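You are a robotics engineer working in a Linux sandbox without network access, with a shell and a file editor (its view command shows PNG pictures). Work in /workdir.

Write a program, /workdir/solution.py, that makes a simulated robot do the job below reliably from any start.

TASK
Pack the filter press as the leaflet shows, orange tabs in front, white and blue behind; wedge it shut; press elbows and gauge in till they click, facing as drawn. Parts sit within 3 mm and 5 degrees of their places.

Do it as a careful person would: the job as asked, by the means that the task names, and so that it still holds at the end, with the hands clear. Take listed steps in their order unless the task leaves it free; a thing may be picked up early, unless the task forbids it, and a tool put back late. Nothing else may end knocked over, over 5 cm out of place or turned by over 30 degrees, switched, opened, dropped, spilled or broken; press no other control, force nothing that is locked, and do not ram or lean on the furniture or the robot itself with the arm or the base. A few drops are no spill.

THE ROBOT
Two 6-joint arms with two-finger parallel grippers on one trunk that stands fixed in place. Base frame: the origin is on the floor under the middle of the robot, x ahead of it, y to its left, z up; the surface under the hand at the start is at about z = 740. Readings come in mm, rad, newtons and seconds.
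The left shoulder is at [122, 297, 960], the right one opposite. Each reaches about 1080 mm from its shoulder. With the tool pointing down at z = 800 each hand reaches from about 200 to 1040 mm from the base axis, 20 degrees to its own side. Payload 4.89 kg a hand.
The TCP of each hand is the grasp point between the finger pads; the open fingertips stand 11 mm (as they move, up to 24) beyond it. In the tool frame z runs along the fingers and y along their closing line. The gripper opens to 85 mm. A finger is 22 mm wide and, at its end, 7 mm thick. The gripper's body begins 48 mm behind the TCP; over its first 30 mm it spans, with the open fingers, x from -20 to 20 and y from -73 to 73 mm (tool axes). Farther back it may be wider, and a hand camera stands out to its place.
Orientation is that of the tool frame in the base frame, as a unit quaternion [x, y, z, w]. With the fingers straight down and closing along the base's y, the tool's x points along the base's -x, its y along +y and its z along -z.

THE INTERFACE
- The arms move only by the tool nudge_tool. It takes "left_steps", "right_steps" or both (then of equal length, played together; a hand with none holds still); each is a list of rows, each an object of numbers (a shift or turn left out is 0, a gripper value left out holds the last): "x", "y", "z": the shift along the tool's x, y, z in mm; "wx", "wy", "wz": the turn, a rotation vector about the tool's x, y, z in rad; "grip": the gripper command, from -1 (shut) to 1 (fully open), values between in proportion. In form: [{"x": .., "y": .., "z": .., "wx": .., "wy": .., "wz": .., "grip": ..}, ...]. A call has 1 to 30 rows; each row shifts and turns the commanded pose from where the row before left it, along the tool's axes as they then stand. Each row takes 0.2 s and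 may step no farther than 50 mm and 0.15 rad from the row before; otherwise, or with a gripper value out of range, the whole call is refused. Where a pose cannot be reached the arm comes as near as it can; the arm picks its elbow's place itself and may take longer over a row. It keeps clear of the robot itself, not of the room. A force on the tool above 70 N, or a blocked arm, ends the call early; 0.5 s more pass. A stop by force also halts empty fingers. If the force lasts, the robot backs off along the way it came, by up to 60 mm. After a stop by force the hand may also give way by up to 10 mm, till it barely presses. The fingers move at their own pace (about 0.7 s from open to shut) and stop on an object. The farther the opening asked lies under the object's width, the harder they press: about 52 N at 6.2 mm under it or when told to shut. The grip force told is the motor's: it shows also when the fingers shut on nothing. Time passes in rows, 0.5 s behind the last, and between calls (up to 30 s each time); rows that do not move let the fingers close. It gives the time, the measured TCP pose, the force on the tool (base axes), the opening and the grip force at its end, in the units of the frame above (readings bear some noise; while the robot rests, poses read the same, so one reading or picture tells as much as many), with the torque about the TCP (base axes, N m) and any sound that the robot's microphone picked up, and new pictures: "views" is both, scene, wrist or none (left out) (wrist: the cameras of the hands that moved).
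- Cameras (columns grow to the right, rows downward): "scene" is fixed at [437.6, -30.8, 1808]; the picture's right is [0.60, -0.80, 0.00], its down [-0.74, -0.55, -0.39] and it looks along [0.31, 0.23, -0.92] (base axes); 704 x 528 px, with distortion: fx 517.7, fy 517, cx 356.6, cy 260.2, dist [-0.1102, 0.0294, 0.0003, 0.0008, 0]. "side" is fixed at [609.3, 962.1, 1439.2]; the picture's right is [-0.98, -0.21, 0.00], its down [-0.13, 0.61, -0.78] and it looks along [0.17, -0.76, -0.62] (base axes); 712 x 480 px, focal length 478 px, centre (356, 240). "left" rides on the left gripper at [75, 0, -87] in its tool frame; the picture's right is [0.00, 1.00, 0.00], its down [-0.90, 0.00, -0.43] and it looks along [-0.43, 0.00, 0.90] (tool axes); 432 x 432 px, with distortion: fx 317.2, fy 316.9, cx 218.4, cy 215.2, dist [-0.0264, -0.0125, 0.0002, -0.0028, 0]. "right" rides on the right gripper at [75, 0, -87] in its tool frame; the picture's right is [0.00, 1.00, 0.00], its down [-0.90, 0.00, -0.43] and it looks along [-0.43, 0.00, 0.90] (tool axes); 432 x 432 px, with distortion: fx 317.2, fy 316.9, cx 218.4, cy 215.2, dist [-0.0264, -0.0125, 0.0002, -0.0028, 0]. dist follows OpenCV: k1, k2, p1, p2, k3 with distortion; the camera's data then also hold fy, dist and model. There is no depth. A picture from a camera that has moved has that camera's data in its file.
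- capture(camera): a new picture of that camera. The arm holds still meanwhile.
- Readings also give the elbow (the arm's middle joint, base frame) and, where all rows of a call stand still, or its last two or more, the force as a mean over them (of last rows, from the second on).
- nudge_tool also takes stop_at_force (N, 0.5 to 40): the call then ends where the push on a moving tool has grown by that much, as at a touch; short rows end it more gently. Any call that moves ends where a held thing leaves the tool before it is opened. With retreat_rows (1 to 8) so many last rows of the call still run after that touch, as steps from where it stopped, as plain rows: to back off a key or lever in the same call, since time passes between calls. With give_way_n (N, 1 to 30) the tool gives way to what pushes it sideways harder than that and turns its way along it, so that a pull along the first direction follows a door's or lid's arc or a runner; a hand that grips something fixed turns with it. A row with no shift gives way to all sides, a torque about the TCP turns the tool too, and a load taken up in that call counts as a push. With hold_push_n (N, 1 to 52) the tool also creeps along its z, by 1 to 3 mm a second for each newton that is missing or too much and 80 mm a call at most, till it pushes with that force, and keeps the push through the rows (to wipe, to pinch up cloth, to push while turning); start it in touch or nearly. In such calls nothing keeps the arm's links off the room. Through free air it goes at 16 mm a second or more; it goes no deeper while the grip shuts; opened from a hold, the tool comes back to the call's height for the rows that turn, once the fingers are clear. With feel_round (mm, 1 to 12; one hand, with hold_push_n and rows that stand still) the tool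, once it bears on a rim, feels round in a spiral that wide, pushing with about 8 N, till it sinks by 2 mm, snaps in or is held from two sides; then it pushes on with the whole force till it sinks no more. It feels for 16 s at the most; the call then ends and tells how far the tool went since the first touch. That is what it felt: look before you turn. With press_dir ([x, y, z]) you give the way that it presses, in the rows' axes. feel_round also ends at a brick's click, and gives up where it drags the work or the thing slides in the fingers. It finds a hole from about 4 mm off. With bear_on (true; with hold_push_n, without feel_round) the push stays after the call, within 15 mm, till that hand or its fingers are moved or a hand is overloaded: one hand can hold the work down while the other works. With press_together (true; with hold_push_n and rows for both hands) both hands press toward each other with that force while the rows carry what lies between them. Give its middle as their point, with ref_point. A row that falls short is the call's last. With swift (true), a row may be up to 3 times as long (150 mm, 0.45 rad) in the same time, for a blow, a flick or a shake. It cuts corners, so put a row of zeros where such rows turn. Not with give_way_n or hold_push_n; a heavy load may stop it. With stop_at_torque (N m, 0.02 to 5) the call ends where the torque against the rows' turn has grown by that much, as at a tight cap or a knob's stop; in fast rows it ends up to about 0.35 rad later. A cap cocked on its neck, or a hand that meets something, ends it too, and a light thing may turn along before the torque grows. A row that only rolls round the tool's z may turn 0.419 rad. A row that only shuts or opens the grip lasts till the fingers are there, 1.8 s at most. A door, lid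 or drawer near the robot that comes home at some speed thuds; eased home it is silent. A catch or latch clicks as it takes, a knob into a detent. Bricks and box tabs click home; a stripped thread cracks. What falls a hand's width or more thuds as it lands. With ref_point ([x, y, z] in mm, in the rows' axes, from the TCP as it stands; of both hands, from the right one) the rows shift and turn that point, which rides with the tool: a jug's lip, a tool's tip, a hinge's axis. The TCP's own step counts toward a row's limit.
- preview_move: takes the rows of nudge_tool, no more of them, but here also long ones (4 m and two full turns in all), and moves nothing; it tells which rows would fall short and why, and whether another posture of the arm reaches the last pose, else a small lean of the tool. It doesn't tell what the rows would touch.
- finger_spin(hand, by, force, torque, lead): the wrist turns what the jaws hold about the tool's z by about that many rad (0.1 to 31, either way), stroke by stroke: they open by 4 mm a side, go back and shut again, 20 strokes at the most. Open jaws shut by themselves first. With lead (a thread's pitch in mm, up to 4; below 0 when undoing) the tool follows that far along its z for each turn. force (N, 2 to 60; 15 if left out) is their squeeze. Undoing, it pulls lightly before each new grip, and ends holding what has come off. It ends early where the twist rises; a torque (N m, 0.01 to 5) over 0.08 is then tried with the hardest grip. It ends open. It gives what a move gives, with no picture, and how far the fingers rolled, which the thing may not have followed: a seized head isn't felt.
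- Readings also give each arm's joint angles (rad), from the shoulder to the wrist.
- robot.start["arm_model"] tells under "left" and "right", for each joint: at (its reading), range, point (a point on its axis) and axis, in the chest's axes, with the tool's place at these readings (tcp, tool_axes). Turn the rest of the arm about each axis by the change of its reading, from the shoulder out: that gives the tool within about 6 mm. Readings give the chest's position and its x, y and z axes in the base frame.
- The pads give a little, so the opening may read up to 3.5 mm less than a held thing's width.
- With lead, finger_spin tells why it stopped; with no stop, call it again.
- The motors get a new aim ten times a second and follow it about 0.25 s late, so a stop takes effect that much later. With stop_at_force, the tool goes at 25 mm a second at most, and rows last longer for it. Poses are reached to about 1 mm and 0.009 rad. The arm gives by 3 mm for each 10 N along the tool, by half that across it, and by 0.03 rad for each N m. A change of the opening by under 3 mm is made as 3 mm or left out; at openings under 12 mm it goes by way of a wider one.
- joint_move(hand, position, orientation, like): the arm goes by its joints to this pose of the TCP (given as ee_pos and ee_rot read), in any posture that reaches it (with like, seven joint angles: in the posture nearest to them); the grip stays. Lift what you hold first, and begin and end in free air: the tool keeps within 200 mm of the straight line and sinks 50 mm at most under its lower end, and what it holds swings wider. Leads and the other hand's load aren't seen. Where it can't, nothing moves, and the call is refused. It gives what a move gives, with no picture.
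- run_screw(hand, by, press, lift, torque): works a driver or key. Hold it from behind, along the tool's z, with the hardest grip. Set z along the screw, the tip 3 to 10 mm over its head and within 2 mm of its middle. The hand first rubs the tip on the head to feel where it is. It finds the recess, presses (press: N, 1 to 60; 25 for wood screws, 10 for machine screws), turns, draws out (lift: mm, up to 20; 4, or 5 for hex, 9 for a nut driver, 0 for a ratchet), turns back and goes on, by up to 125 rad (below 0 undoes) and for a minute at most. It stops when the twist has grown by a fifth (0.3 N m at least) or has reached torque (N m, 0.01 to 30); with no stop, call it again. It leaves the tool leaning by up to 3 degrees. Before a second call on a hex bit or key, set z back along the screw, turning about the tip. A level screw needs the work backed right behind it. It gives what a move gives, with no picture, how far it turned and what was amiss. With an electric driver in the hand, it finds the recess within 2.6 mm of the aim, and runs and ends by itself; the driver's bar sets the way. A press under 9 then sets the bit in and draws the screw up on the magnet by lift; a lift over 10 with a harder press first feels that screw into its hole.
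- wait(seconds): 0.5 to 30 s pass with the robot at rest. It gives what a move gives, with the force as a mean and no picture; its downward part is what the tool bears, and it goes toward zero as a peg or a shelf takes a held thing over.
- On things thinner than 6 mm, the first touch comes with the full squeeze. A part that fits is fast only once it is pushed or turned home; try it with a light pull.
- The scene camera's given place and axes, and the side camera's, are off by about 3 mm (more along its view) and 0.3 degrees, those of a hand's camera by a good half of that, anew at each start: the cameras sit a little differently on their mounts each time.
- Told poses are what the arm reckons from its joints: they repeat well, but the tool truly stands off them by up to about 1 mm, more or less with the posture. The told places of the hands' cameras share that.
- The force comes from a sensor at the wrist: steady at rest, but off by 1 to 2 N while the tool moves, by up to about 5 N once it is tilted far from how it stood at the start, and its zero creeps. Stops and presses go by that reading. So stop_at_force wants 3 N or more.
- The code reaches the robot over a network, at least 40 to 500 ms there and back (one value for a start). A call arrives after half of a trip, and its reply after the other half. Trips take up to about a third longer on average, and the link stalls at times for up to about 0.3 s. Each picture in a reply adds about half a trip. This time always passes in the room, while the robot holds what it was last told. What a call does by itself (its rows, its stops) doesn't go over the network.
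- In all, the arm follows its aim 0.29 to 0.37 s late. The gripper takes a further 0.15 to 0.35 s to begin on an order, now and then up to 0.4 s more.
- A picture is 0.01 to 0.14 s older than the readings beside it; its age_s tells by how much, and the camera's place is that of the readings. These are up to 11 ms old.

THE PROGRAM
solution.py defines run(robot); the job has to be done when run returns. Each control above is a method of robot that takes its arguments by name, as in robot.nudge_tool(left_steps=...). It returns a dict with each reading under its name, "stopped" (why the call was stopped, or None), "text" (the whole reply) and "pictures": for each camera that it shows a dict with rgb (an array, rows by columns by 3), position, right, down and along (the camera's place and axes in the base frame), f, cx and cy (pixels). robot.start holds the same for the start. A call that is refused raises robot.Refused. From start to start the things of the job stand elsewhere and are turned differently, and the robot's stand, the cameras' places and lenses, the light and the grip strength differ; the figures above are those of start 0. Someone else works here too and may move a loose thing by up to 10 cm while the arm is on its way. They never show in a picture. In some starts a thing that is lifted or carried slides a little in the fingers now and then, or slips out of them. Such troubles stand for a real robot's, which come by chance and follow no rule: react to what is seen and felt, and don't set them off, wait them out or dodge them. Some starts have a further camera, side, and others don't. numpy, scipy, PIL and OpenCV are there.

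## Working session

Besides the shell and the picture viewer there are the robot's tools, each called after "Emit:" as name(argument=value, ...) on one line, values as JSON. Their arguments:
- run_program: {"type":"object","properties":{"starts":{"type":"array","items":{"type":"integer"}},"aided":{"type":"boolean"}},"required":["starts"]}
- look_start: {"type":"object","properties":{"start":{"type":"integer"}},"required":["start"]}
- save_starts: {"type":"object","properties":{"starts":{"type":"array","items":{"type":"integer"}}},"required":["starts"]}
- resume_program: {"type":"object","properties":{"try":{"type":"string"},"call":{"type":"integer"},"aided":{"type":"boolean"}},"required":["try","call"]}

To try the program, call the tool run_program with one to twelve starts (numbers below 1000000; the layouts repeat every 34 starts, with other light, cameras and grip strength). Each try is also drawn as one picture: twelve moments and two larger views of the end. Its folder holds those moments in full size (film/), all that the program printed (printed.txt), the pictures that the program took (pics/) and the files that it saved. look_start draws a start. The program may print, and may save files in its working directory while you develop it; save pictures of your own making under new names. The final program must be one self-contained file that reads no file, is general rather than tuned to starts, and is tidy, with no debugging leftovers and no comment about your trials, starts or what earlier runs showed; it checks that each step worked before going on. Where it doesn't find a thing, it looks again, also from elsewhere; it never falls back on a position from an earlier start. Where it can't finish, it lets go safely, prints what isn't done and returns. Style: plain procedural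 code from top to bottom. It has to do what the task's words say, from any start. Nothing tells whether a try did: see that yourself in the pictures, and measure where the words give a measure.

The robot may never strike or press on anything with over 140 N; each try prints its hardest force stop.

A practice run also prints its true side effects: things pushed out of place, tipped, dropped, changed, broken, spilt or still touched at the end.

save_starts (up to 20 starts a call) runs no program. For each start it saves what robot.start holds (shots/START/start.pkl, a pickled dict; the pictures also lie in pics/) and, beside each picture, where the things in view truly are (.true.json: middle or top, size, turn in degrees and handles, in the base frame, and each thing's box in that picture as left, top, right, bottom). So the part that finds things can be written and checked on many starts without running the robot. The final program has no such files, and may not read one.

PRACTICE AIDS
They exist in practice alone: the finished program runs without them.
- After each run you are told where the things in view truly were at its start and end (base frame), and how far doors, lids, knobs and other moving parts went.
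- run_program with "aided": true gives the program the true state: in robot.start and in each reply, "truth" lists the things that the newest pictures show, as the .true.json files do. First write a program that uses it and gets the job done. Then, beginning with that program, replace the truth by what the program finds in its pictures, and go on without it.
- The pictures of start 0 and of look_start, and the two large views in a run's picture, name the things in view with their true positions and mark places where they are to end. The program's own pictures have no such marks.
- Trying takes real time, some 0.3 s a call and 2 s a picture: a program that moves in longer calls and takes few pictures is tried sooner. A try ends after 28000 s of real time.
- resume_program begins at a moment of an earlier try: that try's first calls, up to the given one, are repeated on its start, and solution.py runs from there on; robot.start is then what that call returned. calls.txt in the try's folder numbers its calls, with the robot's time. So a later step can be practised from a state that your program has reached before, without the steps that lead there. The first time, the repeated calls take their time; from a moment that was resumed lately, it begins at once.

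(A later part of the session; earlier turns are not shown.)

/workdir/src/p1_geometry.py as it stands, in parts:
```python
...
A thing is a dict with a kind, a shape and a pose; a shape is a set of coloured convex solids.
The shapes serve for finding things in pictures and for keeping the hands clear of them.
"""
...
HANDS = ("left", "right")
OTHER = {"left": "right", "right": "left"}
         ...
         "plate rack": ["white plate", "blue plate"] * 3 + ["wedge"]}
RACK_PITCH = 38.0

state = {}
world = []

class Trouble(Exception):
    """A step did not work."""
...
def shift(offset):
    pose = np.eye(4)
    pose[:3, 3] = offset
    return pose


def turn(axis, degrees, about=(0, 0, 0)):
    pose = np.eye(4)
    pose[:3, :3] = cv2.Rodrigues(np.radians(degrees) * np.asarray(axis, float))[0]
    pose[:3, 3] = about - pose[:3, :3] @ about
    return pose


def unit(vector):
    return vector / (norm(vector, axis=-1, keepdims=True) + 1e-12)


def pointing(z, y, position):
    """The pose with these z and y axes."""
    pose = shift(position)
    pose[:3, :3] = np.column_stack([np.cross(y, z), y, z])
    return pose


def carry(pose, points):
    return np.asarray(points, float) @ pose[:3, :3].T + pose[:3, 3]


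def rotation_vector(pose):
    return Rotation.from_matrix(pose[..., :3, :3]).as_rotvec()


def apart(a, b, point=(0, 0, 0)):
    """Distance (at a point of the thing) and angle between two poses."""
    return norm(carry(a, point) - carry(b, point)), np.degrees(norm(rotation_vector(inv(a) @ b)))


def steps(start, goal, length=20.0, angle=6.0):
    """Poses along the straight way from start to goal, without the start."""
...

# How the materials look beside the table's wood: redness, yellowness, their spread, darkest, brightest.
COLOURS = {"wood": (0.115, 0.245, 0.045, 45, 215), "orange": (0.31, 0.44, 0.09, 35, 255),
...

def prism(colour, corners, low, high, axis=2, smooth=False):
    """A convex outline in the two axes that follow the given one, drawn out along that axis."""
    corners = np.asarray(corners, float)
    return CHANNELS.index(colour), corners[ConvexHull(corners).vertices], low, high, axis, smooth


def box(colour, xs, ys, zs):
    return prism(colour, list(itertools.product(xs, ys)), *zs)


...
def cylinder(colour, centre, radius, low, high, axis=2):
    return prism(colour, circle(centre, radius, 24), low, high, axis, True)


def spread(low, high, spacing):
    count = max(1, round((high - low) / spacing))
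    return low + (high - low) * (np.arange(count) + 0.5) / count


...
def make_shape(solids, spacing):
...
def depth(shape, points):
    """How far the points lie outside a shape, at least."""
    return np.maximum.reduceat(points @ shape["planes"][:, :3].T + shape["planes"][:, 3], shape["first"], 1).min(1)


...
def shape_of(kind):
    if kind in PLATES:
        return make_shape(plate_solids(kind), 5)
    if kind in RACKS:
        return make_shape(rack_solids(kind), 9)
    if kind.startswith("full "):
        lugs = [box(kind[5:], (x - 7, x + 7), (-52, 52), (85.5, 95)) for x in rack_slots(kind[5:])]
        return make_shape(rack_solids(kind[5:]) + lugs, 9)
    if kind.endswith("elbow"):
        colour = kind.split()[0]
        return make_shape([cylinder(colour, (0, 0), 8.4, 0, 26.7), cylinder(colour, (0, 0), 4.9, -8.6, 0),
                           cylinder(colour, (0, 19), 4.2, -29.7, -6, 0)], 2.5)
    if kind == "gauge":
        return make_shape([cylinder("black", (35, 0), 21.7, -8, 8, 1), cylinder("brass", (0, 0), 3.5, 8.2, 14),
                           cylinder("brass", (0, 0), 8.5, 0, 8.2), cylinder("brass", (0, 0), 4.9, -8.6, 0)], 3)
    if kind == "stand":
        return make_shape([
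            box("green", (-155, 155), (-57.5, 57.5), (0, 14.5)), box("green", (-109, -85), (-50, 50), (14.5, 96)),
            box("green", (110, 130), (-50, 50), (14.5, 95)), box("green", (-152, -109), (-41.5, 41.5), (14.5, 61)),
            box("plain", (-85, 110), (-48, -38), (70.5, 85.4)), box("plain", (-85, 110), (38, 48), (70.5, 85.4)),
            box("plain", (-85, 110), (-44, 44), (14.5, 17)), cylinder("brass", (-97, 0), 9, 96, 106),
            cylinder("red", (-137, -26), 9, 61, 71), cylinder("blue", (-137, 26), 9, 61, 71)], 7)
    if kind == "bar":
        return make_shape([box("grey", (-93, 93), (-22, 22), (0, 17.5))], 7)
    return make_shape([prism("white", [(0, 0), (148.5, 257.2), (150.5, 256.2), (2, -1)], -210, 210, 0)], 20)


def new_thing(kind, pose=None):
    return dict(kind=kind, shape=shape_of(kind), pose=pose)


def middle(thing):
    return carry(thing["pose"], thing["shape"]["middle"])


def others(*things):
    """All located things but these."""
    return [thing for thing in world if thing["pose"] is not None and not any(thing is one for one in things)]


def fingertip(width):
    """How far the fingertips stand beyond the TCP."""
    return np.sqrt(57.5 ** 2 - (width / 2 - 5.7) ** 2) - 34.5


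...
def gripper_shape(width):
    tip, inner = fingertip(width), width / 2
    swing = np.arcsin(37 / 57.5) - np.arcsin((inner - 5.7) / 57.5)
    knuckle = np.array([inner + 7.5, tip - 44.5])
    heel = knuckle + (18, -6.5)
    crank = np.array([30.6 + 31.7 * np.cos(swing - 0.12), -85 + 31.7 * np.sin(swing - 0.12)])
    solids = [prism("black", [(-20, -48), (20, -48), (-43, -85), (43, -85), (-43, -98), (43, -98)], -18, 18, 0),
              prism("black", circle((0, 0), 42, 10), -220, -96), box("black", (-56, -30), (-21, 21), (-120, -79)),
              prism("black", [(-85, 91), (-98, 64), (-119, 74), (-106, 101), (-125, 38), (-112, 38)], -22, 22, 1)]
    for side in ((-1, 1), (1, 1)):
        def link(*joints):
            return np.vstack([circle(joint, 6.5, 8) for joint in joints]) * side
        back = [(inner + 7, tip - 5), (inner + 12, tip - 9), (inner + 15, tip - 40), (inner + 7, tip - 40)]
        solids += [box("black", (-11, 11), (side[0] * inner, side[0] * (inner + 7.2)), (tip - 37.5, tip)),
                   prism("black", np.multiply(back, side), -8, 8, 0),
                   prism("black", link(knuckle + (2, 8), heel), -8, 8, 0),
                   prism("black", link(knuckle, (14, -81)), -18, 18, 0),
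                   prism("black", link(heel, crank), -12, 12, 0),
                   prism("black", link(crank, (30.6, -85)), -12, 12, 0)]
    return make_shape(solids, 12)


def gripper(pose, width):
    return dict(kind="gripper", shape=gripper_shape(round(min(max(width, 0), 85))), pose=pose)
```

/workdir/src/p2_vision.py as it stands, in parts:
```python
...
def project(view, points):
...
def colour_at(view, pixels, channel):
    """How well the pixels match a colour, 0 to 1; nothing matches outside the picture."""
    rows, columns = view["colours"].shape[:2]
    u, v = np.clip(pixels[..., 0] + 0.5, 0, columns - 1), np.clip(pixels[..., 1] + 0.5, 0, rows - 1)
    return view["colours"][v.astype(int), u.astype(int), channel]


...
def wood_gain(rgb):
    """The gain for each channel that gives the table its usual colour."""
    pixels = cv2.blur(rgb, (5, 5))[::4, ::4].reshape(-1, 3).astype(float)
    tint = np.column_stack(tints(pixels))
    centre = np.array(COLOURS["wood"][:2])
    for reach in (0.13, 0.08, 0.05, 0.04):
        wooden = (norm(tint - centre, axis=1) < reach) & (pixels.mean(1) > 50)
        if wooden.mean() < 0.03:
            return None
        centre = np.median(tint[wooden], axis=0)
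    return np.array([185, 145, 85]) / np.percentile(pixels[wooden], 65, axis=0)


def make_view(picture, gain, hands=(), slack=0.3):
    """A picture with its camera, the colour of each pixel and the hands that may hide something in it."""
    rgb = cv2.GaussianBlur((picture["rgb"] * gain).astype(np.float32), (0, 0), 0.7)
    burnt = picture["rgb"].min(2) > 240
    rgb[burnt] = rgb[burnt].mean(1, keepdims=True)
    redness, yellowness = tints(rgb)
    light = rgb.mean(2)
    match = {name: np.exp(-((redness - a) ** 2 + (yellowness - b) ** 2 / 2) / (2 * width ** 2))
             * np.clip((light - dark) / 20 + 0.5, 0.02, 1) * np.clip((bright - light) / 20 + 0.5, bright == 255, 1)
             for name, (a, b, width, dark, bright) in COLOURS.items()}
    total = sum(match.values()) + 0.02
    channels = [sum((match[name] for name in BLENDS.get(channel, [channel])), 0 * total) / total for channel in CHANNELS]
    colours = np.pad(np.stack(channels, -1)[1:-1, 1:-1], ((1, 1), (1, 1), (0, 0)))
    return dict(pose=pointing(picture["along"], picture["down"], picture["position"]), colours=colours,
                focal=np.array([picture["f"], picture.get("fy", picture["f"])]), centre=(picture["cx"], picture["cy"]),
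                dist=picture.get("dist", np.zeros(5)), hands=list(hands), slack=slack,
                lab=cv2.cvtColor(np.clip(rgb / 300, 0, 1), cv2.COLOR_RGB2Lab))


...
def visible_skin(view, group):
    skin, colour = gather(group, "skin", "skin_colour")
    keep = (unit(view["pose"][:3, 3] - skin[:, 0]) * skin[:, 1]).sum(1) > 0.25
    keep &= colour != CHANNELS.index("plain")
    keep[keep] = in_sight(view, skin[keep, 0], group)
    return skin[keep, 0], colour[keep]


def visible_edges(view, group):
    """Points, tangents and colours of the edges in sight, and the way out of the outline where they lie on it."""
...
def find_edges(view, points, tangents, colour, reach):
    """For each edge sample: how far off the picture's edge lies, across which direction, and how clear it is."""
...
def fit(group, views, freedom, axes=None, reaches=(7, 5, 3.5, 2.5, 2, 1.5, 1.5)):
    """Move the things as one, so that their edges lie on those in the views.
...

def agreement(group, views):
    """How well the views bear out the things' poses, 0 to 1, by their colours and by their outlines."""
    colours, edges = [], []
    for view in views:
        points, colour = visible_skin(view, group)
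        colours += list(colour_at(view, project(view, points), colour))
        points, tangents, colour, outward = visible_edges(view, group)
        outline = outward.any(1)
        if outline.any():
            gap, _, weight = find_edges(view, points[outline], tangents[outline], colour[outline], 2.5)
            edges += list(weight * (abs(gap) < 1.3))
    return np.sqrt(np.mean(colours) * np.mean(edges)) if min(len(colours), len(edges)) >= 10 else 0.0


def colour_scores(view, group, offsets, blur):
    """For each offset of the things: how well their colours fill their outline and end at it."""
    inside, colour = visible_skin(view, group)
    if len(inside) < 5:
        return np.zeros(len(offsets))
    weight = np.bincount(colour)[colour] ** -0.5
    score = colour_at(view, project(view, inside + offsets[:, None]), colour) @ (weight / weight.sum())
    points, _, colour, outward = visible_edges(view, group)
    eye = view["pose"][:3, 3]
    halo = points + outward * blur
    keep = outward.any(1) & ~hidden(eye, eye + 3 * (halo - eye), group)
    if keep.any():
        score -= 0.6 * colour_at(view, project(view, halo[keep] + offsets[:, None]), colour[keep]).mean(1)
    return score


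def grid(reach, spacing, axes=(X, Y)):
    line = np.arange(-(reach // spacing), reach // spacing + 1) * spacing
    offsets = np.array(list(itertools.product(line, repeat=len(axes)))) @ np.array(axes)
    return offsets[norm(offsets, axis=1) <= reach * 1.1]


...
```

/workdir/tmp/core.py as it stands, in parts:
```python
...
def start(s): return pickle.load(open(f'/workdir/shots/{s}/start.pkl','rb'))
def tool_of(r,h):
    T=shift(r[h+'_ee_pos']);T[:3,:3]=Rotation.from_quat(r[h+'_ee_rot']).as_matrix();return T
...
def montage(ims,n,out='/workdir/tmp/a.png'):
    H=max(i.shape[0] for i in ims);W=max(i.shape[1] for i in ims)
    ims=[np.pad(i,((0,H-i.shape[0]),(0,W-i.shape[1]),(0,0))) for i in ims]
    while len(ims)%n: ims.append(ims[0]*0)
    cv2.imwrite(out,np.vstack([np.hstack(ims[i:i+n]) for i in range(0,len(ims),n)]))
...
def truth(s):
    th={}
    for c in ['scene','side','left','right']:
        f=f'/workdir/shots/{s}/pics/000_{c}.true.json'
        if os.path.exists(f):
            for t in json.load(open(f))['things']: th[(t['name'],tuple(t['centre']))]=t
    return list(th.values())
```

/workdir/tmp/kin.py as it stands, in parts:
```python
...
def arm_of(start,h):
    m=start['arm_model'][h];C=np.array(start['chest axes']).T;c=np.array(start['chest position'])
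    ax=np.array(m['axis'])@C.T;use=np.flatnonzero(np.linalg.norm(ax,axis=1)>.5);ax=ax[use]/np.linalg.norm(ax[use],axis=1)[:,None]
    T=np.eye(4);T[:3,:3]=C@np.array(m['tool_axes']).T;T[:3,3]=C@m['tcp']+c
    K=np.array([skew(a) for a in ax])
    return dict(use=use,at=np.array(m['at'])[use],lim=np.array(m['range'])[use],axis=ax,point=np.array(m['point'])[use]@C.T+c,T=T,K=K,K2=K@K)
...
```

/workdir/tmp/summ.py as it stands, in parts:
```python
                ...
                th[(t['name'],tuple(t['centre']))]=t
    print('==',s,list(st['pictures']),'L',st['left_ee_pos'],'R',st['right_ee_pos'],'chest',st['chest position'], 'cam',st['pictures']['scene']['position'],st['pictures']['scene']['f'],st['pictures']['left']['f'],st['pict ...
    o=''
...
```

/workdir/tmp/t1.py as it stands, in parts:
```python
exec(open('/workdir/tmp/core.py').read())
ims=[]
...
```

View /workdir/tmp/a.png

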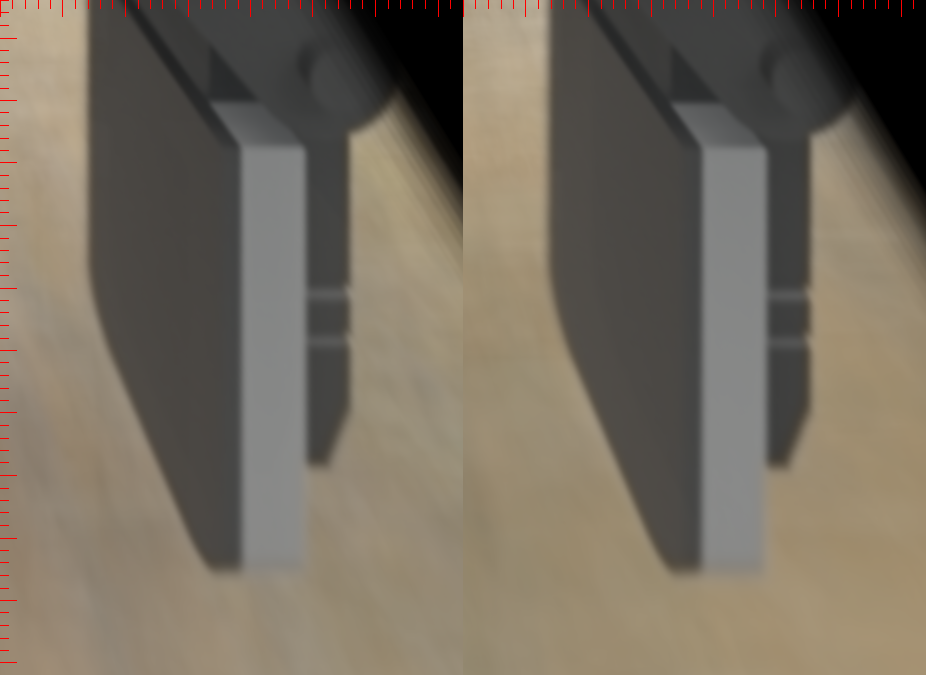

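```bash
cd /workdir; python3 - <<'E'
s=open('src/p1_geometry.py').read()
s=s.replace("- 5.7) ** 2) - 34.5","- 5.7) ** 2) - 33.4").replace("(14, -81)","(14, -80)")
s=s.replace('''    if kind == "bar":''','''    if kind == "pad edges":
        return make_shape([box("plain", xs, np.multiply(ys, side), zs) for side in (-1, 1) for xs, ys, zs in (
            ((10.9, 11), (44.2, 49.3), (-26.3, 7.8)), ((-11, -10.9), (42.8, 42.9), (-24, 4)))], 1.5)
    if kind == "bar":''')
open('src/p1_geometry.py','w').write(s)
s=open('src/p2_vision.py').read()
a=s.index('def agreement');b=s.index('def colour_scores')
s=s[:a]+'''def edge_share(group, views):
    """The share of the things' outline that lies on edges in the views."""
    hits = []
    for view in views:
        points, tangents, colour, outward = visible_edges(view, group)
        outline = outward.any(1)
        if outline.any():
            gap, _, weight = find_edges(view, points[outline], tangents[outline], colour[outline], 2.5)
            hits += list(weight * np.clip(1.6 - abs(gap) / 1.25, 0, 1))
    return np.mean(hits) if len(hits) >= 10 else 0.0


def colour_share(group, views):
    """The share of the things' skin that shows its own colour in the views."""
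    hits = []
    for view in views:
        points, colour = visible_skin(view, group)
        hits += list(colour_at(view, project(view, points), colour))
    return np.mean(hits) if len(hits) >= 5 else 0.0


def agreement(group, views):
    """How well the views bear out the things' poses, 0 to 1."""
    return np.sqrt(edge_share(group, views) * colour_share(group, views))


'''+s[b:]
open('src/p2_vision.py','w').write(s)
E
cat > tmp/t2.py <<'E'
exec(open('/workdir/tmp/core.py').read())
D=np.load('tmp/D.npy');M=[];i=0;t0=time.time()
for s in range(34):
    st=start(s)
    for h in HANDS:
        v=make_view(st['pictures'][h],np.ones(3),slack=.01);v['pose']=inv(tool_of(st,h))@v['pose'];res=[]
        for o in grid(2,2,(X,Y,Z)):
            t=new_thing('pad edges',shift(o));fit([t],[v],(3,3,3,.01,.01,.01),v['pose'],(9,7,5,4,3,2,1.5));res.append((edge_share([t],[v]),t['pose']))
        sc,T=max(res,key=lambda e:e[0]);d=-T[:3,3]@v['pose'][:3,:3];M.append(np.r_[d-D[i],sc,np.mean([r[0]>sc-.03 for r in res])]);i+=1
M=np.array(M);print(time.time()-t0);print(M.mean(0),M.std(0),abs(M).max(0),M.min(0));print(M[norm(M[:,:3],axis=1)>.5])
E
python3 tmp/t2.py
```

```text
7.035287141799927
[ 0.05  0.07 -0.06  0.97  0.58] [0.44 0.31 0.85 0.02 0.23] [2.41 1.96 5.13 0.99 1.  ] [-2.41 -1.96 -3.31  0.88  0.14]
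[[-2.41  1.4   5.13  0.98  0.43]
 [-2.03 -1.96 -3.31  0.9   0.14]
 [ 1.61  0.84  3.08  0.93  0.14]]
```

```bash
cd /workdir; sed -i 's/grid(2,2,(X,Y,Z))/grid(3,1.5,(X,Y,Z))/; s/(9,7,5,4,3,2,1.5)/(5,4,3,2,1.5)/; s/M.append(np.r_\[d-D\[i\],sc,/M.append(np.r_[d-D[i],d,sc,/' tmp/t2.py; python3 tmp/t2.py
```

```text
18.618465900421143
[ 0.05  0.07 -0.06  0.05  0.07 -0.06  0.97  0.26] [0.44 0.3  0.86 1.25 1.12 2.1  0.02 0.1 ] [2.41 1.91 5.12 3.28 3.65 4.86 1.   0.45] [-2.41 -1.91 -3.43 -2.84 -3.65 -4.64  0.88  0.03]
[[-2.41  1.41  5.12 -1.23  0.95  4.86  0.98  0.09]
 [-2.03 -1.91 -3.43 -0.37 -3.65 -4.64  0.9   0.03]
 [ 1.61  0.77  3.22  1.63  1.49  4.24  0.94  0.12]]
```

```bash
cd /workdir; cat > tmp/old.py <<'E'
exec(open('/workdir/tmp/core.py').read())
st=start(0);CAL={};GAIN={}
for h in HANDS:
    v=make_view(st['pictures'][h],np.ones(3),slack=.01);v['pose']=inv(tool_of(st,h))@v['pose'];res=[]
    for o in grid(4,2,(X,Y,Z)):
        t=new_thing('pad edges',shift(o));fit([t],[v],(3,3,3,.01,.01,.01),v['pose'],(5,4,3,2,1.5));res.append((edge_share([t],[v]),t['pose']))
    CAL[h]=inv(max(res,key=lambda e:e[0])[1])@v['pose']
def L(run,n):
    x=pickle.load(open(f'/workdir/runs/{run:03d}_start0/{n}.pkl','rb'));p=x['pic'];r=x.get('last',x['r'])
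    if 'left_ee_pos' not in r:
        h='right' if n in('rackR','rackR2') else 'left';T=pointing(p['along'],p['down'],p['position'])@inv(inv(tool_of(st,h))@make_view(st['pictures'][h],np.ones(3))['pose']);w=85
    else:
        h=min(HANDS,key=lambda h:norm(carry(tool_of(r,h),(75,0,-87))-p['position']));T=tool_of(r,h);w=r[h+'_width']
    g=wood_gain(p['rgb']);print(n,h,g)
    v=make_view(p,np.ones(3) if g is None else g,[gripper(T,w)]);v['pose']=v['pose']@inv(inv(tool_of(st,h))@pointing(*[st['pictures'][h][k] for k in('along','down','position')]))@CAL[h];v['rgb']=p['rgb'];return v
PAL=np.array([(85,145,185),(0,120,255),(0,0,255),(255,60,0),(0,130,0),(0,255,255),(150,150,150),(255,255,255),(60,0,60)],float)
def classes(v,sc=1): return cv2.resize(np.ascontiguousarray((v['colours'][...,:9]@PAL).astype(np.uint8)[::-1,::-1]),None,fx=sc,fy=sc)
def at(x,y,yaw,z=TABLE): return shift((x,y,z))@turn(Z,yaw)
E
cat > tmp/t3.py <<'E'
exec(open('/workdir/tmp/old.py').read())
ims=[]
for run,n in[(4,'o0'),(4,'w0'),(4,'s0'),(4,'g0'),(5,'p12c'),(6,'gauge0')]:
    v=L(run,n);ims+=[np.ascontiguousarray(v['rgb'][::-1,::-1,::-1]),classes(v)]
montage(ims,4)
E
python3 tmp/t3.py
```

```text
o0 left [1.02 0.98 0.9 ]
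w0 left [1.06 0.99 0.91]
s0 left [1.04 0.97 0.88]
g0 left [1.02 0.94 0.81]
p12c right [1.23 1.19 1.09]
gauge0 left [1.13 1.07 0.98]
```

View /workdir/tmp/a.png

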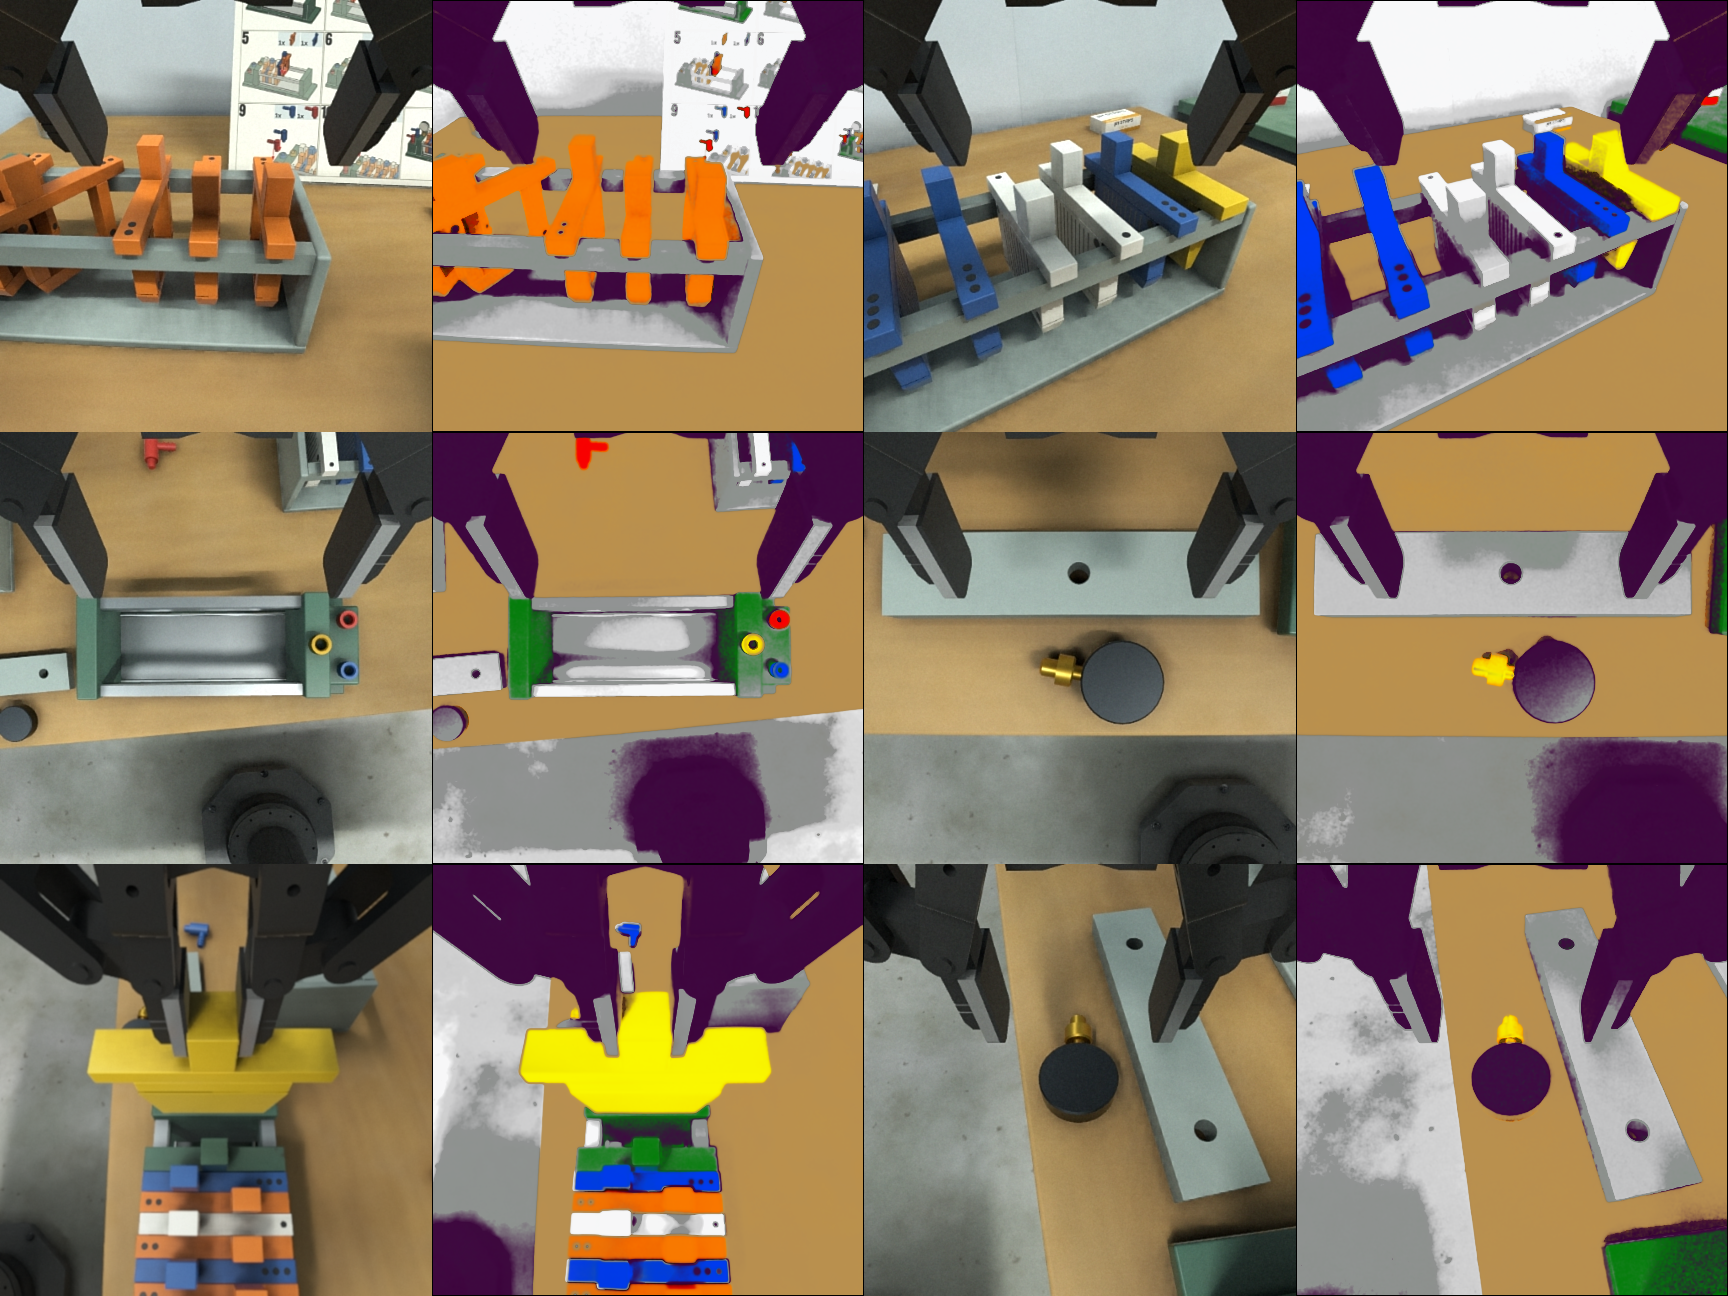

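```bash
cd /workdir; python3 - <<'E'
s=open('src/p1_geometry.py').read()
a=s.index('# How the materials look');b=s.index('def prism')
s=s[:a]+'''# How the materials look when the table has its usual colour: redness, yellowness and their spread.
TINTS = {"wood": (0.115, 0.245, 0.045), "orange": (0.31, 0.44, 0.09), "red": (0.56, 0.06, 0.13),
         "blue": (-0.30, -0.30, 0.12), "green": (-0.19, 0.11, 0.065), "yellow": (0.08, 0.62, 0.10),
         "neutral": (-0.01, 0.01, 0.045)}
# Each colour is made of tints, each between a darkest and a brightest value.
COLOURS = {name: [(name, 0, 999)] for name in ("wood", "orange", "red", "blue", "yellow")}
COLOURS.update({"green": [("green", 0, 150)], "grey": [("neutral", 55, 205), ("green", 100, 205)],
                "white": [("neutral", 130, 999)], "black": [("neutral", 0, 110)], "plain": []})
COLOURS.update({"brass": COLOURS["yellow"] + COLOURS["orange"], "frame rack": COLOURS["orange"] + COLOURS["green"],
                "plate rack": [("neutral", 170, 999)] + COLOURS["blue"] + COLOURS["yellow"]})
CHANNELS = list(COLOURS)


'''+s[b:]
s=s.replace('''    solids = [prism("black", [(-20, -48)''','''    fingers = []
    solids = [prism("black", [(-20, -48)''')
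s=s.replace('''        solids += [box("black", (-11, 11), (side[0] * inner, side[0] * (inner + 7.2)), (tip - 37.5, tip)),
                   prism("black", np.multiply(back, side), -8, 8, 0),
                   prism("black", link(knuckle + (2, 8), heel), -8, 8, 0),''','''        pad = [(z, x * sign) for z, x in ((tip - 37.5, 11), (tip - 3, 11), (tip, 8)) for sign in (-1, 1)]
        fingers += [prism("black", pad, *sorted((side[0] * inner, side[0] * (inner + 6.8))), 1),
                    prism("black", np.multiply(back, side), -8, 8, 0)]
        solids += [prism("black", link(knuckle + (2, 8), heel), -8, 8, 0),''')
s=s.replace('''    return make_shape(solids, 12)''','''    shape = make_shape(fingers + solids, 20)
    shape["hull"] = np.unique(np.vstack([shape["hull"], make_shape(fingers, 6)["hull"]]).round(1), axis=0)
    return shape''')
s=s.replace('''        return make_shape([cylinder("black", (35, 0), 21.7, -8, 8, 1), cylinder''','''        return make_shape([cylinder("black", (35, 0), 21.7, -8, 8, 1), cylinder("white", (35, 0), 19, -8.4, -8, 1),
                           cylinder''')
s=s.replace("state = {}\n","state = {}\n")
open('src/p1_geometry.py','w').write(s)
s=open('src/p2_vision.py').read()
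a=s.index('    match = {name');b=s.index('    colours = np.pad')
s=s[:a]+'''    match = {name: np.exp(-((redness - a) ** 2 + (yellowness - b) ** 2 / 2) / (2 * width ** 2))
             for name, (a, b, width) in TINTS.items()}
    total = sum(match.values()) + 0.02
    channels = [sum((match[name] * np.clip(np.minimum(light - dark, bright - light) / 20 + 0.5, 0, 1)
                     for name, dark, bright in parts), 0 * total) / total for parts in COLOURS.values()]
'''+s[b:]
s=s.replace('COLOURS["wood"][:2]','TINTS["wood"][:2]')
open('src/p2_vision.py','w').write(s)
E
cat > src/p3_motion.py <<'E'
# ---------------------------------------------------------------- arms

def read_arm(start, hand):
    """The six turning joints of an arm and its tool in the base frame, as they stand at the start."""
    model = start["arm_model"][hand]
    chest = pointing(start["chest axes"][2], start["chest axes"][1], start["chest position"])
    real = norm(model["axis"], axis=1) > 0.5
    return dict(at=np.array(model["at"])[real], limits=np.array(model["range"])[real],
                axes=unit(np.array(model["axis"])[real] @ chest[:3, :3].T), points=carry(chest, model["point"])[real],
                tool=chest @ pointing(model["tool_axes"][2], model["tool_axes"][1], model["tcp"]))


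def angle_about(axis, a, b):
    return np.arctan2((np.cross(a, b) * axis).sum(-1), (a * b).sum(-1) - (a * axis).sum(-1) * (b * axis).sum(-1))


def spun(axis, angles):
    return Rotation.from_rotvec(np.outer(angles, axis))


def solve_arm(hand, poses):
    """For poses of the tool: the joint angles, whether the arm gets there, and the middles of its joints."""
    arm = state["arms"][hand]
    axes, points = arm["axes"], arm["points"]
    side = axes[1]
    motion = np.asarray(poses) @ inv(arm["tool"])
    home = points[5] + axes[5] * ((points[4] - points[5]) @ axes[5])
    wrist = motion[:, :3, :3] @ home + motion[:, :3, 3] - points[0]
    offset = (home - points[0]) @ side
    radial = np.sqrt(np.maximum((wrist[:, :2] ** 2).sum(1) - offset ** 2, 0))
    outward = unit((home - points[0] - offset * side) * (1, 1, 0))
    pan = angle_about(axes[0], np.outer(radial, outward) + offset * side, wrist)
    back = spun(axes[0], -pan)
    last = back.apply(motion[:, :3, :3] @ axes[5])
    link = unit(np.cross(side, last)) * np.sign(np.cross(side, axes[5]) @ axes[4])
    corner = back.apply(wrist) + points[0] - link * ((home - points[4]) @ axes[4])
    upper, fore, span = (v - np.multiply.outer(v @ side, side) for v in
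                         (points[2] - points[1], points[4] - points[2], corner - points[1]))
    cosine = ((span ** 2).sum(1) - upper @ upper - fore @ fore) / (2 * norm(upper) * norm(fore))
    bend = np.arccos(cosine.clip(-1, 1)) - angle_about(side, upper, fore)
    lift = angle_about(side, upper + spun(side, bend).apply(fore), span)
    pitch = angle_about(side, axes[4], link)
    joints = arm["at"] + np.column_stack([
        pan, lift, bend * np.sign(axes[2] @ side), (pitch - lift - bend) * np.sign(axes[3] @ side),
        angle_about(link, spun(side, pitch).apply(axes[5]), last),
        angle_about(last, link, back.apply(motion[:, :3, :3] @ axes[4]))])
    centre = arm["limits"].mean(1)
    joints = (joints - centre + np.pi) % (2 * np.pi) - np.pi + centre
    reached = (abs(joints - centre) < np.ptp(arm["limits"], axis=1) / 2 - 0.06).all(1)
    reached &= (cosine < np.cos(0.3)) & (radial > 230) & (abs(last @ side) < 0.95)
    elbow = points[1] + spun(side, lift).apply(points[2] - points[1])
    forearm = corner + side * ((points[3] - points[4]) @ side)
    middles = [points[1] + 0 * elbow, points[1] + spun(side, lift).apply(upper), elbow, forearm, corner]
    middles = [back.inv().apply(spot - points[0]) for spot in middles] + [wrist]
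    return joints, reached, np.stack(middles, 1) + points[0]


def arm_balls(middles):
    """Balls of ARM_RADIUS that cover the arm's links."""
    shares = [(0, 1, 0.4), (0, 1, 0.7), (0, 1, 1), *((2, 3, share) for share in np.linspace(0, 1, 6)),
              (3, 4, 0.5), (3, 4, 1), (4, 5, 1)]
    return np.stack([middles[:, a] * (1 - share) + middles[:, b] * share for a, b, share in shares], 1)


def gaps(points, radii, things):
    """How far each ball stays from the things and the table; more than 20 is not told."""
    result = np.minimum(points[:, 2] - state["table"] - radii, 20)
    low, high = (points - radii[:, None]).min(0), (points + radii[:, None]).max(0)
    for thing in things:
        shape, doubt = thing["shape"], thing.get("doubt", 0)
        centre = middle(thing)
        if norm(centre - centre.clip(low, high)) < norm(shape["high"] - shape["low"]) / 2 + doubt + 20:
            local = carry(inv(thing["pose"]), points)
            near = np.flatnonzero(np.maximum(shape["low"] - local, local - shape["high"]).max(1) < radii + doubt + 20)
            if len(near):
                result[near] = np.minimum(result[near], depth(shape, local[near]) - radii[near] - doubt)
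    return result


def clearance(hand, poses, width, things, load=None, other_arm=None):
    """For each pose of the tool: how far hand, arm and load stay from the things; far below 0 out of reach."""
    poses = np.asarray(poses)
    _, reached, middles = solve_arm(hand, poses)
    if not reached.all():
        return np.where(reached, 20.0, -999.0)
    local = gripper(None, width)["shape"]["hull"]
    radii = np.clip(-0.08 * local[:, 2], 0, 8)
    if load is not None:
        local, radii = np.vstack([local, load]), np.r_[radii, np.zeros(len(load))]
    balls = arm_balls(middles)
    points = np.concatenate([local @ poses[:, :3, :3].transpose(0, 2, 1) + poses[:, None, :3, 3], balls], 1)
    radii = np.tile(np.r_[radii, np.full(balls.shape[1], ARM_RADIUS)], len(poses))
    points = points.reshape(-1, 3)
    result = gaps(points, radii, things)
    if other_arm is not None:
        theirs = arm_balls(solve_arm(OTHER[hand], [other_arm])[2])[0]
        result = np.minimum(result, cdist(points, theirs).min(1) - radii - ARM_RADIUS)
    return result.reshape(len(poses), -1).min(1)


def free_leg(hand, start, goal):
    """Poses on the straight line from start to goal, turning as the joints would, so that none runs out."""
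    arm = state["arms"][hand]
    ends = solve_arm(hand, [start, goal])[0] - arm["at"]

    def sample(count):
        shares = np.linspace(0, 1, count + 1)
        turned = Rotation.identity()
        for axis, (first, last) in zip(arm["axes"], ends.T):
            turned = turned * spun(axis, first + (last - first) * shares)
        poses = np.tile(start, (count + 1, 1, 1))
        poses[:, :3, :3] = turned.as_matrix() @ arm["tool"][:3, :3]
        poses[:, :3, 3] += np.outer(shares, (goal - start)[:3, 3])
        return poses

    rough = sample(12)
    most = np.degrees(norm(rotation_vector(inv(rough[:-1]) @ rough[1:]), axis=1).max())
    return [*sample(int(max(apart(start, goal)[0] / 21, 12 * most / 3.8)) + 1)[1:-1], goal]


def surroundings(hand):
    """What a hand has to keep clear of now."""
    held = [state["held"][hand][0]] if state["held"][hand] else []
    return others(*held) + [gripper(state["tool"][OTHER[hand]], state["width"][OTHER[hand]])]


def route(hand, goal, width):
    """A free way for the tool from where it is to the goal, or None."""
    start, things = state["aim"][hand], surroundings(hand)
    load = state["held"][hand] and carry(state["held"][hand][1], state["held"][hand][0]["shape"]["hull"])
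    base = state["arms"][hand]["points"][0]

    def room(poses):
        return np.minimum.reduce([clearance(hand, poses, opening, things, load, state["tool"][OTHER[hand]])
                                  for opening in {width, state["width"][hand]}])

    def raised(pose, height, inward):
        return shift(unit((base - pose[:3, 3]) * (1, 1, 0)) * inward + Z * max(0, height - pose[2, 3])) @ pose

    at_start, at_goal = room([start])[0], room([goal])[0]
    if at_goal < 0:
        return None
    ways = [[]] + [[raised(start, state["table"] + height, inward * a), raised(goal, state["table"] + height, inward * b)]
                   for inward in (0, 70, 160) for height in (200, 270, 340, 420)
                   for a, b in ([(1, 1), (0, 1), (1, 0)] if inward else [(0, 0)])]
    upright = shift(unit((goal[:3, 3] + start[:3, 3]) / 2 * (1, 1, 0)) * 560 + Z * (state["table"] + 330))
    ways += [[way[0], upright @ turn(Z, yaw) @ turn(Y, 180), way[1]] for way in ways[1:11] for yaw in (0, 90, -90)]
    for stops in ways:
        if stops and not solve_arm(hand, stops)[1].all():
            continue
        stops = [start, *stops, goal]
        path = np.array([pose for a, b in zip(stops, stops[1:]) for pose in free_leg(hand, a, b)])
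        joints, reached, _ = solve_arm(hand, path)
        reached[:2] |= at_start < -900
        if not reached.all() or abs(np.diff(joints, axis=0)).max(initial=0) > 0.45:
            continue
        margin = np.minimum.reduce([np.full(len(path), 10.0), *(
            at_end - 2 + 0.1 * norm(path[:, :3, 3] - end[:3, 3], axis=1) for at_end, end in ((at_start, start), (at_goal, goal)))])
        if (room(path) >= margin).all():
            return list(path[(len(path) - 1) % 2::2])
    return None


# ---------------------------------------------------------------- moving

def note(reply):
    """Take in the readings of a reply."""
    state["reply"] = reply
    for hand in HANDS:
        tool = shift(reply[hand + "_ee_pos"])
        tool[:3, :3] = Rotation.from_quat(reply[hand + "_ee_rot"]).as_matrix()
        state["tool"][hand], state["width"][hand] = tool, round(reply[hand + "_width"])
        if state["held"][hand]:
            part, in_hand = state["held"][hand]
            part["pose"] = tool @ in_hand
    return reply


def hold(hand, part):
    state["held"][hand] = part, inv(state["tool"][hand]) @ part["pose"]


def holder(part):
    return next((hand for hand in HANDS if state["held"][hand] and state["held"][hand][0] is part), None)


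def lose(hand, why):
    part = state["held"][hand][0]
    state["held"][hand], part["last"], part["pose"] = None, middle(part), None
    raise Trouble(f"the {part['kind']} {why}")


def send(hand, path, width=None, **options):
    """Move the tool through the poses. Returns why it stopped, or None."""
    rows = []
    for before, pose in zip([state["aim"][hand], *path], path):
        step = inv(before) @ pose
        rows.append(dict(zip(("x", "y", "z", "wx", "wy", "wz"), map(float, [*step[:3, 3], *rotation_vector(step)]))))
    if width is not None:
        rows[0]["grip"] = float(np.clip(width / 42.5 - 1, -1, 1))
    for first in range(0, len(rows), 30):
        try:
            reply = note(state["robot"].nudge_tool(**{hand + "_steps": rows[first:first + 30]}, **options))
        except state["robot"].Refused as refusal:
            raise Trouble(f"a move was refused: {refusal}")
        state["clicks"] += "snap" in reply["text"] or "click" in reply["text"]
        aim = path[min(first + 30, len(rows)) - 1]
        distance, degrees = apart(aim, state["tool"][hand])
        loaded = norm(reply[hand + "_ft_force"]) > 5
        short = distance > (25 if loaded else 3.5) or degrees > (8 if loaded else 2)
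        state["aim"][hand] = state["tool"][hand] if reply["stopped"] or short or "hold_push_n" in options else aim
        if state["held"][hand] and ("left the tool" in (reply["stopped"] or "") or state["width"][hand] < 5):
            lose(hand, "slipped out of the fingers")
        if reply["stopped"] or (short and (distance > 12 or degrees > 6) and "hold_push_n" not in options):
            return reply["stopped"] or "the arm fell short"
    return None


def set_width(hand, width):
    send(hand, [state["aim"][hand]], width)


def slide(hand, goal, force=None, length=20.0):
    """Go straight to the goal, with a force at most. Returns why it stopped, or None."""
    if force:
        return send(hand, steps(state["aim"][hand], goal, min(length, 5), 3), stop_at_force=force)
    return send(hand, steps(state["aim"][hand], goal, length) + [goal])


def travel(hand, goal, width=None):
    """Go to the goal through free air; the other arm makes room if it has to."""
    opening = state["width"][hand] if width is None else width
    for _ in range(3):
        path = route(hand, goal, opening)
        if path is None and not state["parked"][OTHER[hand]] and not state["held"][OTHER[hand]]:
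            park(OTHER[hand])
            path = route(hand, goal, opening)
        if path is None:
            raise Trouble(f"there is no free way for the {hand} hand")
        state["parked"][hand] = False
        stopped = send(hand, path + [goal, goal], width)
        if stopped and stopped != "the arm fell short":
            state["unsure"] = True
            raise Trouble(f"the {hand} arm was stopped: {stopped}")
        if apart(state["aim"][hand], goal)[0] < 0.1:
            return
    raise Trouble(f"the {hand} hand does not get to its place")


def park(hand):
    """Put an arm high up at its own side, out of the other's way and out of the scene camera's sight."""
    if state["parked"][hand]:
        return
    side = 1 if hand == "left" else -1
    state["parked"][hand] = True
    base = state["arms"][hand]["points"][0] * (1, 1, 0)
    options = [shift(base + Z * (state["table"] + 370)) @ turn(Z, side * swing) @ shift((reach, 0, 0)) @ turn(Z, yaw) @ turn(Y, 180)
               for swing, reach in ((50, 340), (25, 350), (0, 380)) for yaw in (0, 90, -90)]
    joints, reached, _ = solve_arm(hand, [state["aim"][hand], *options])
    costs = abs(joints[1:, 5] - joints[0, 5]) + 4 * (np.arange(len(options)) // 3)
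    for index in np.argsort(costs):
        if reached[1 + index] and route(hand, options[index], state["width"][hand]):
            try:
                travel(hand, options[index])
            finally:
                state["parked"][hand] = apart(state["aim"][hand], options[index])[0] < 20
            return
    state["parked"][hand] = False
    raise Trouble(f"the {hand} arm cannot be parked")


E
sed -i 's/^RACK_PITCH = 38.0/RACK_PITCH = 38.0\nARM_RADIUS = 62.0/' src/p1_geometry.py
cat > tmp/t4.py <<'E'
exec(open('/workdir/tmp/core.py').read())
sys.path.insert(0,'tmp');import kin
rng=np.random.default_rng(0)
for s in(0,5,17):
  st=start(s);state['arms']={h:read_arm(st,h) for h in HANDS};state['table']=740
  for h in HANDS:
    a=kin.arm_of(st,h);Q=a['at']+rng.uniform(-.6,.6,(200,6))*[1,1,1,1,1,4];T=np.array([kin.fk(a,q)[0] for q in Q])
    t0=time.time();J,ok,mid=solve_arm(h,T);t1=time.time()-t0
    e=(J-Q+np.pi)%(2*np.pi)-np.pi;print(h,ok.mean(),abs(e[ok]).max(0).round(4),t1, norm(mid[ok,2]-np.array([kin.fk(a,q)[2][2] for q in Q])[ok],axis=1).max())
t0=time.time();solve_arm(h,T[:1]);print(time.time()-t0,len(gripper_shape(30)['hull']))
E
python3 tmp/t4.py
```

```text
left 0.86 [0. 0. 0. 0. 0. 0.] 0.0011358261108398438 0.025603156368999347
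right 0.97 [0. 0. 0. 0. 0. 0.] 0.0010051727294921875 0.026185675242677692
left 0.96 [0. 0. 0. 0. 0. 0.] 0.0010449886322021484 0.014811762529757076
right 0.98 [0. 0. 0. 0. 0. 0.] 0.0010342597961425781 0.0354668082090945
left 0.995 [0. 0. 0. 0. 0. 0.] 0.0010654926300048828 0.04420479843014801
right 0.865 [0. 0. 0. 0. 0. 0.] 0.0009958744049072266 0.029001181014420414
0.0006299018859863281 635
```

```bash
cd /workdir; wc -l src/*; sed -n 1,400p src/p1_geometry.py | sed -n 85,110p; python3 -c "
exec(open('tmp/core.py').read())
for k in ['stand','white plate','wedge','gauge','red elbow','full plate rack','plate rack','leaflet','bar']:
    t0=time.time();s=shape_of(k);print(k,len(s['edges']),len(s['skin']),len(s['hull']),len(s['planes']),s['low'],s['high'],round(time.time()-t0,3))
"
```

```text
  280 src/p1_geometry.py
  248 src/p2_vision.py
  271 src/p3_motion.py
  799 total
    """Poses along the straight way from start to goal, without the start."""
    distance, degrees = apart(start, goal)
    count = int(max(1, np.ceil(distance / length), np.ceil(degrees / angle)))
    axis = unit(rotation_vector(inv(start) @ goal))
    return [shift((goal - start)[:3, 3] * part) @ start @ turn(axis, degrees * part)
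            for part in np.arange(1, count + 1) / count]


# ---------------------------------------------------------------- shapes

# How the materials look when the table has its usual colour: redness, yellowness and their spread.
TINTS = {"wood": (0.115, 0.245, 0.045), "orange": (0.31, 0.44, 0.09), "red": (0.56, 0.06, 0.13),
         "blue": (-0.30, -0.30, 0.12), "green": (-0.19, 0.11, 0.065), "yellow": (0.08, 0.62, 0.10),
         "neutral": (-0.01, 0.01, 0.045)}
# Each colour is made of tints, each between a darkest and a brightest value.
COLOURS = {name: [(name, 0, 999)] for name in ("wood", "orange", "red", "blue", "yellow")}
COLOURS.update({"green": [("green", 0, 150)], "grey": [("neutral", 55, 205), ("green", 100, 205)],
                "white": [("neutral", 130, 999)], "black": [("neutral", 0, 110)], "plain": []})
COLOURS.update({"brass": COLOURS["yellow"] + COLOURS["orange"], "frame rack": COLOURS["orange"] + COLOURS["green"],
                "plate rack": [("neutral", 170, 999)] + COLOURS["blue"] + COLOURS["yellow"]})
CHANNELS = list(COLOURS)


def prism(colour, corners, low, high, axis=2, smooth=False):
    """A convex outline in the two axes that follow the given one, drawn out along that axis."""
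    corners = np.asarray(corners, float)
stand 874 2999 1002 120 [-155.   -57.5    0. ] [155.   57.5 106. ] 0.022
white plate 184 687 212 20 [ -7. -52.  25.] [  7.  52. 119.] 0.004
wedge 210 722 246 26 [-11. -52.  25.] [ 11.  52. 119.] 0.004
gauge 550 624 456 130 [-21.51  -8.43  -8.6 ] [21.51  8.43 56.51] 0.008
red elbow 618 344 240 78 [-29.7   -8.33  -8.6 ] [ 8.33  8.33 26.7 ] 0.005
full plate rack 918 2058 1014 72 [-140.  -52.    0.] [140.  52.  95.] 0.012
plate rack 498 1526 538 30 [-140.  -50.    0.] [140.  50.  85.] 0.007
leaflet 148 676 156 6 [-210.    0.   -1.] [210.  150.5 257.2] 0.002
bar 140 456 148 6 [-93. -22.   0.] [93.  22.  17.5] 0.002
```

```bash
cd /workdir; cat > tmp/t3.py <<'E'
exec(open('/workdir/tmp/old.py').read())
out=''
for s in range(34):
    th=truth(s);o=[]
    for k,g in(('wedge',('white','blue wash')),('follower',('orange',))):
        a=[t['yaw'] for t in th if k in t['name']];b=[t['yaw'] for t in th if t['name'].startswith(g)]
        o.append(f"{sum(abs((y-a[0]+180)%360-180)<10 for y in b)}/{len(b)}" if a else '-')
    out+=f'{s}:{o[0]},{o[1]} '
print(out)
ims=[]
for run,n in[(4,'r0'),(4,'w0'),(3,'rackR2'),(3,'rackL'),(5,'p11d'),(5,'p12d')]:
    x=pickle.load(open(f'/workdir/runs/{run:03d}_start0/{n}.pkl','rb'))['pic']['rgb'];ims.append(cv2.resize(np.ascontiguousarray(x[::-1,::-1,::-1]),None,fx=1.2,fy=1.2))
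montage(ims,3)
E
python3 tmp/t3.py
```

```text
0:5/6,4/5 1:5/6,4/5 2:5/6,4/5 3:5/6,4/5 4:5/6,4/5 5:5/6,4/5 6:5/6,4/5 7:5/6,4/5 8:5/6,4/5 9:5/6,4/5 10:5/6,4/5 11:5/6,4/5 12:5/6,4/5 13:5/6,4/5 14:5/6,4/5 15:5/6,4/5 16:5/6,4/5 17:5/6,4/5 18:5/6,4/5 19:5/6,4/5 20:5/6,4/5 21:5/6,4/5 22:5/6,4/5 23:5/6,4/5 24:5/6,4/5 25:5/6,4/5 26:5/6,4/5 27:5/6,4/5 28:5/6,4/5 29:5/6,4/5 30:5/6,4/5 31:5/6,4/5 32:5/6,4/5 33:5/6,4/5 
```

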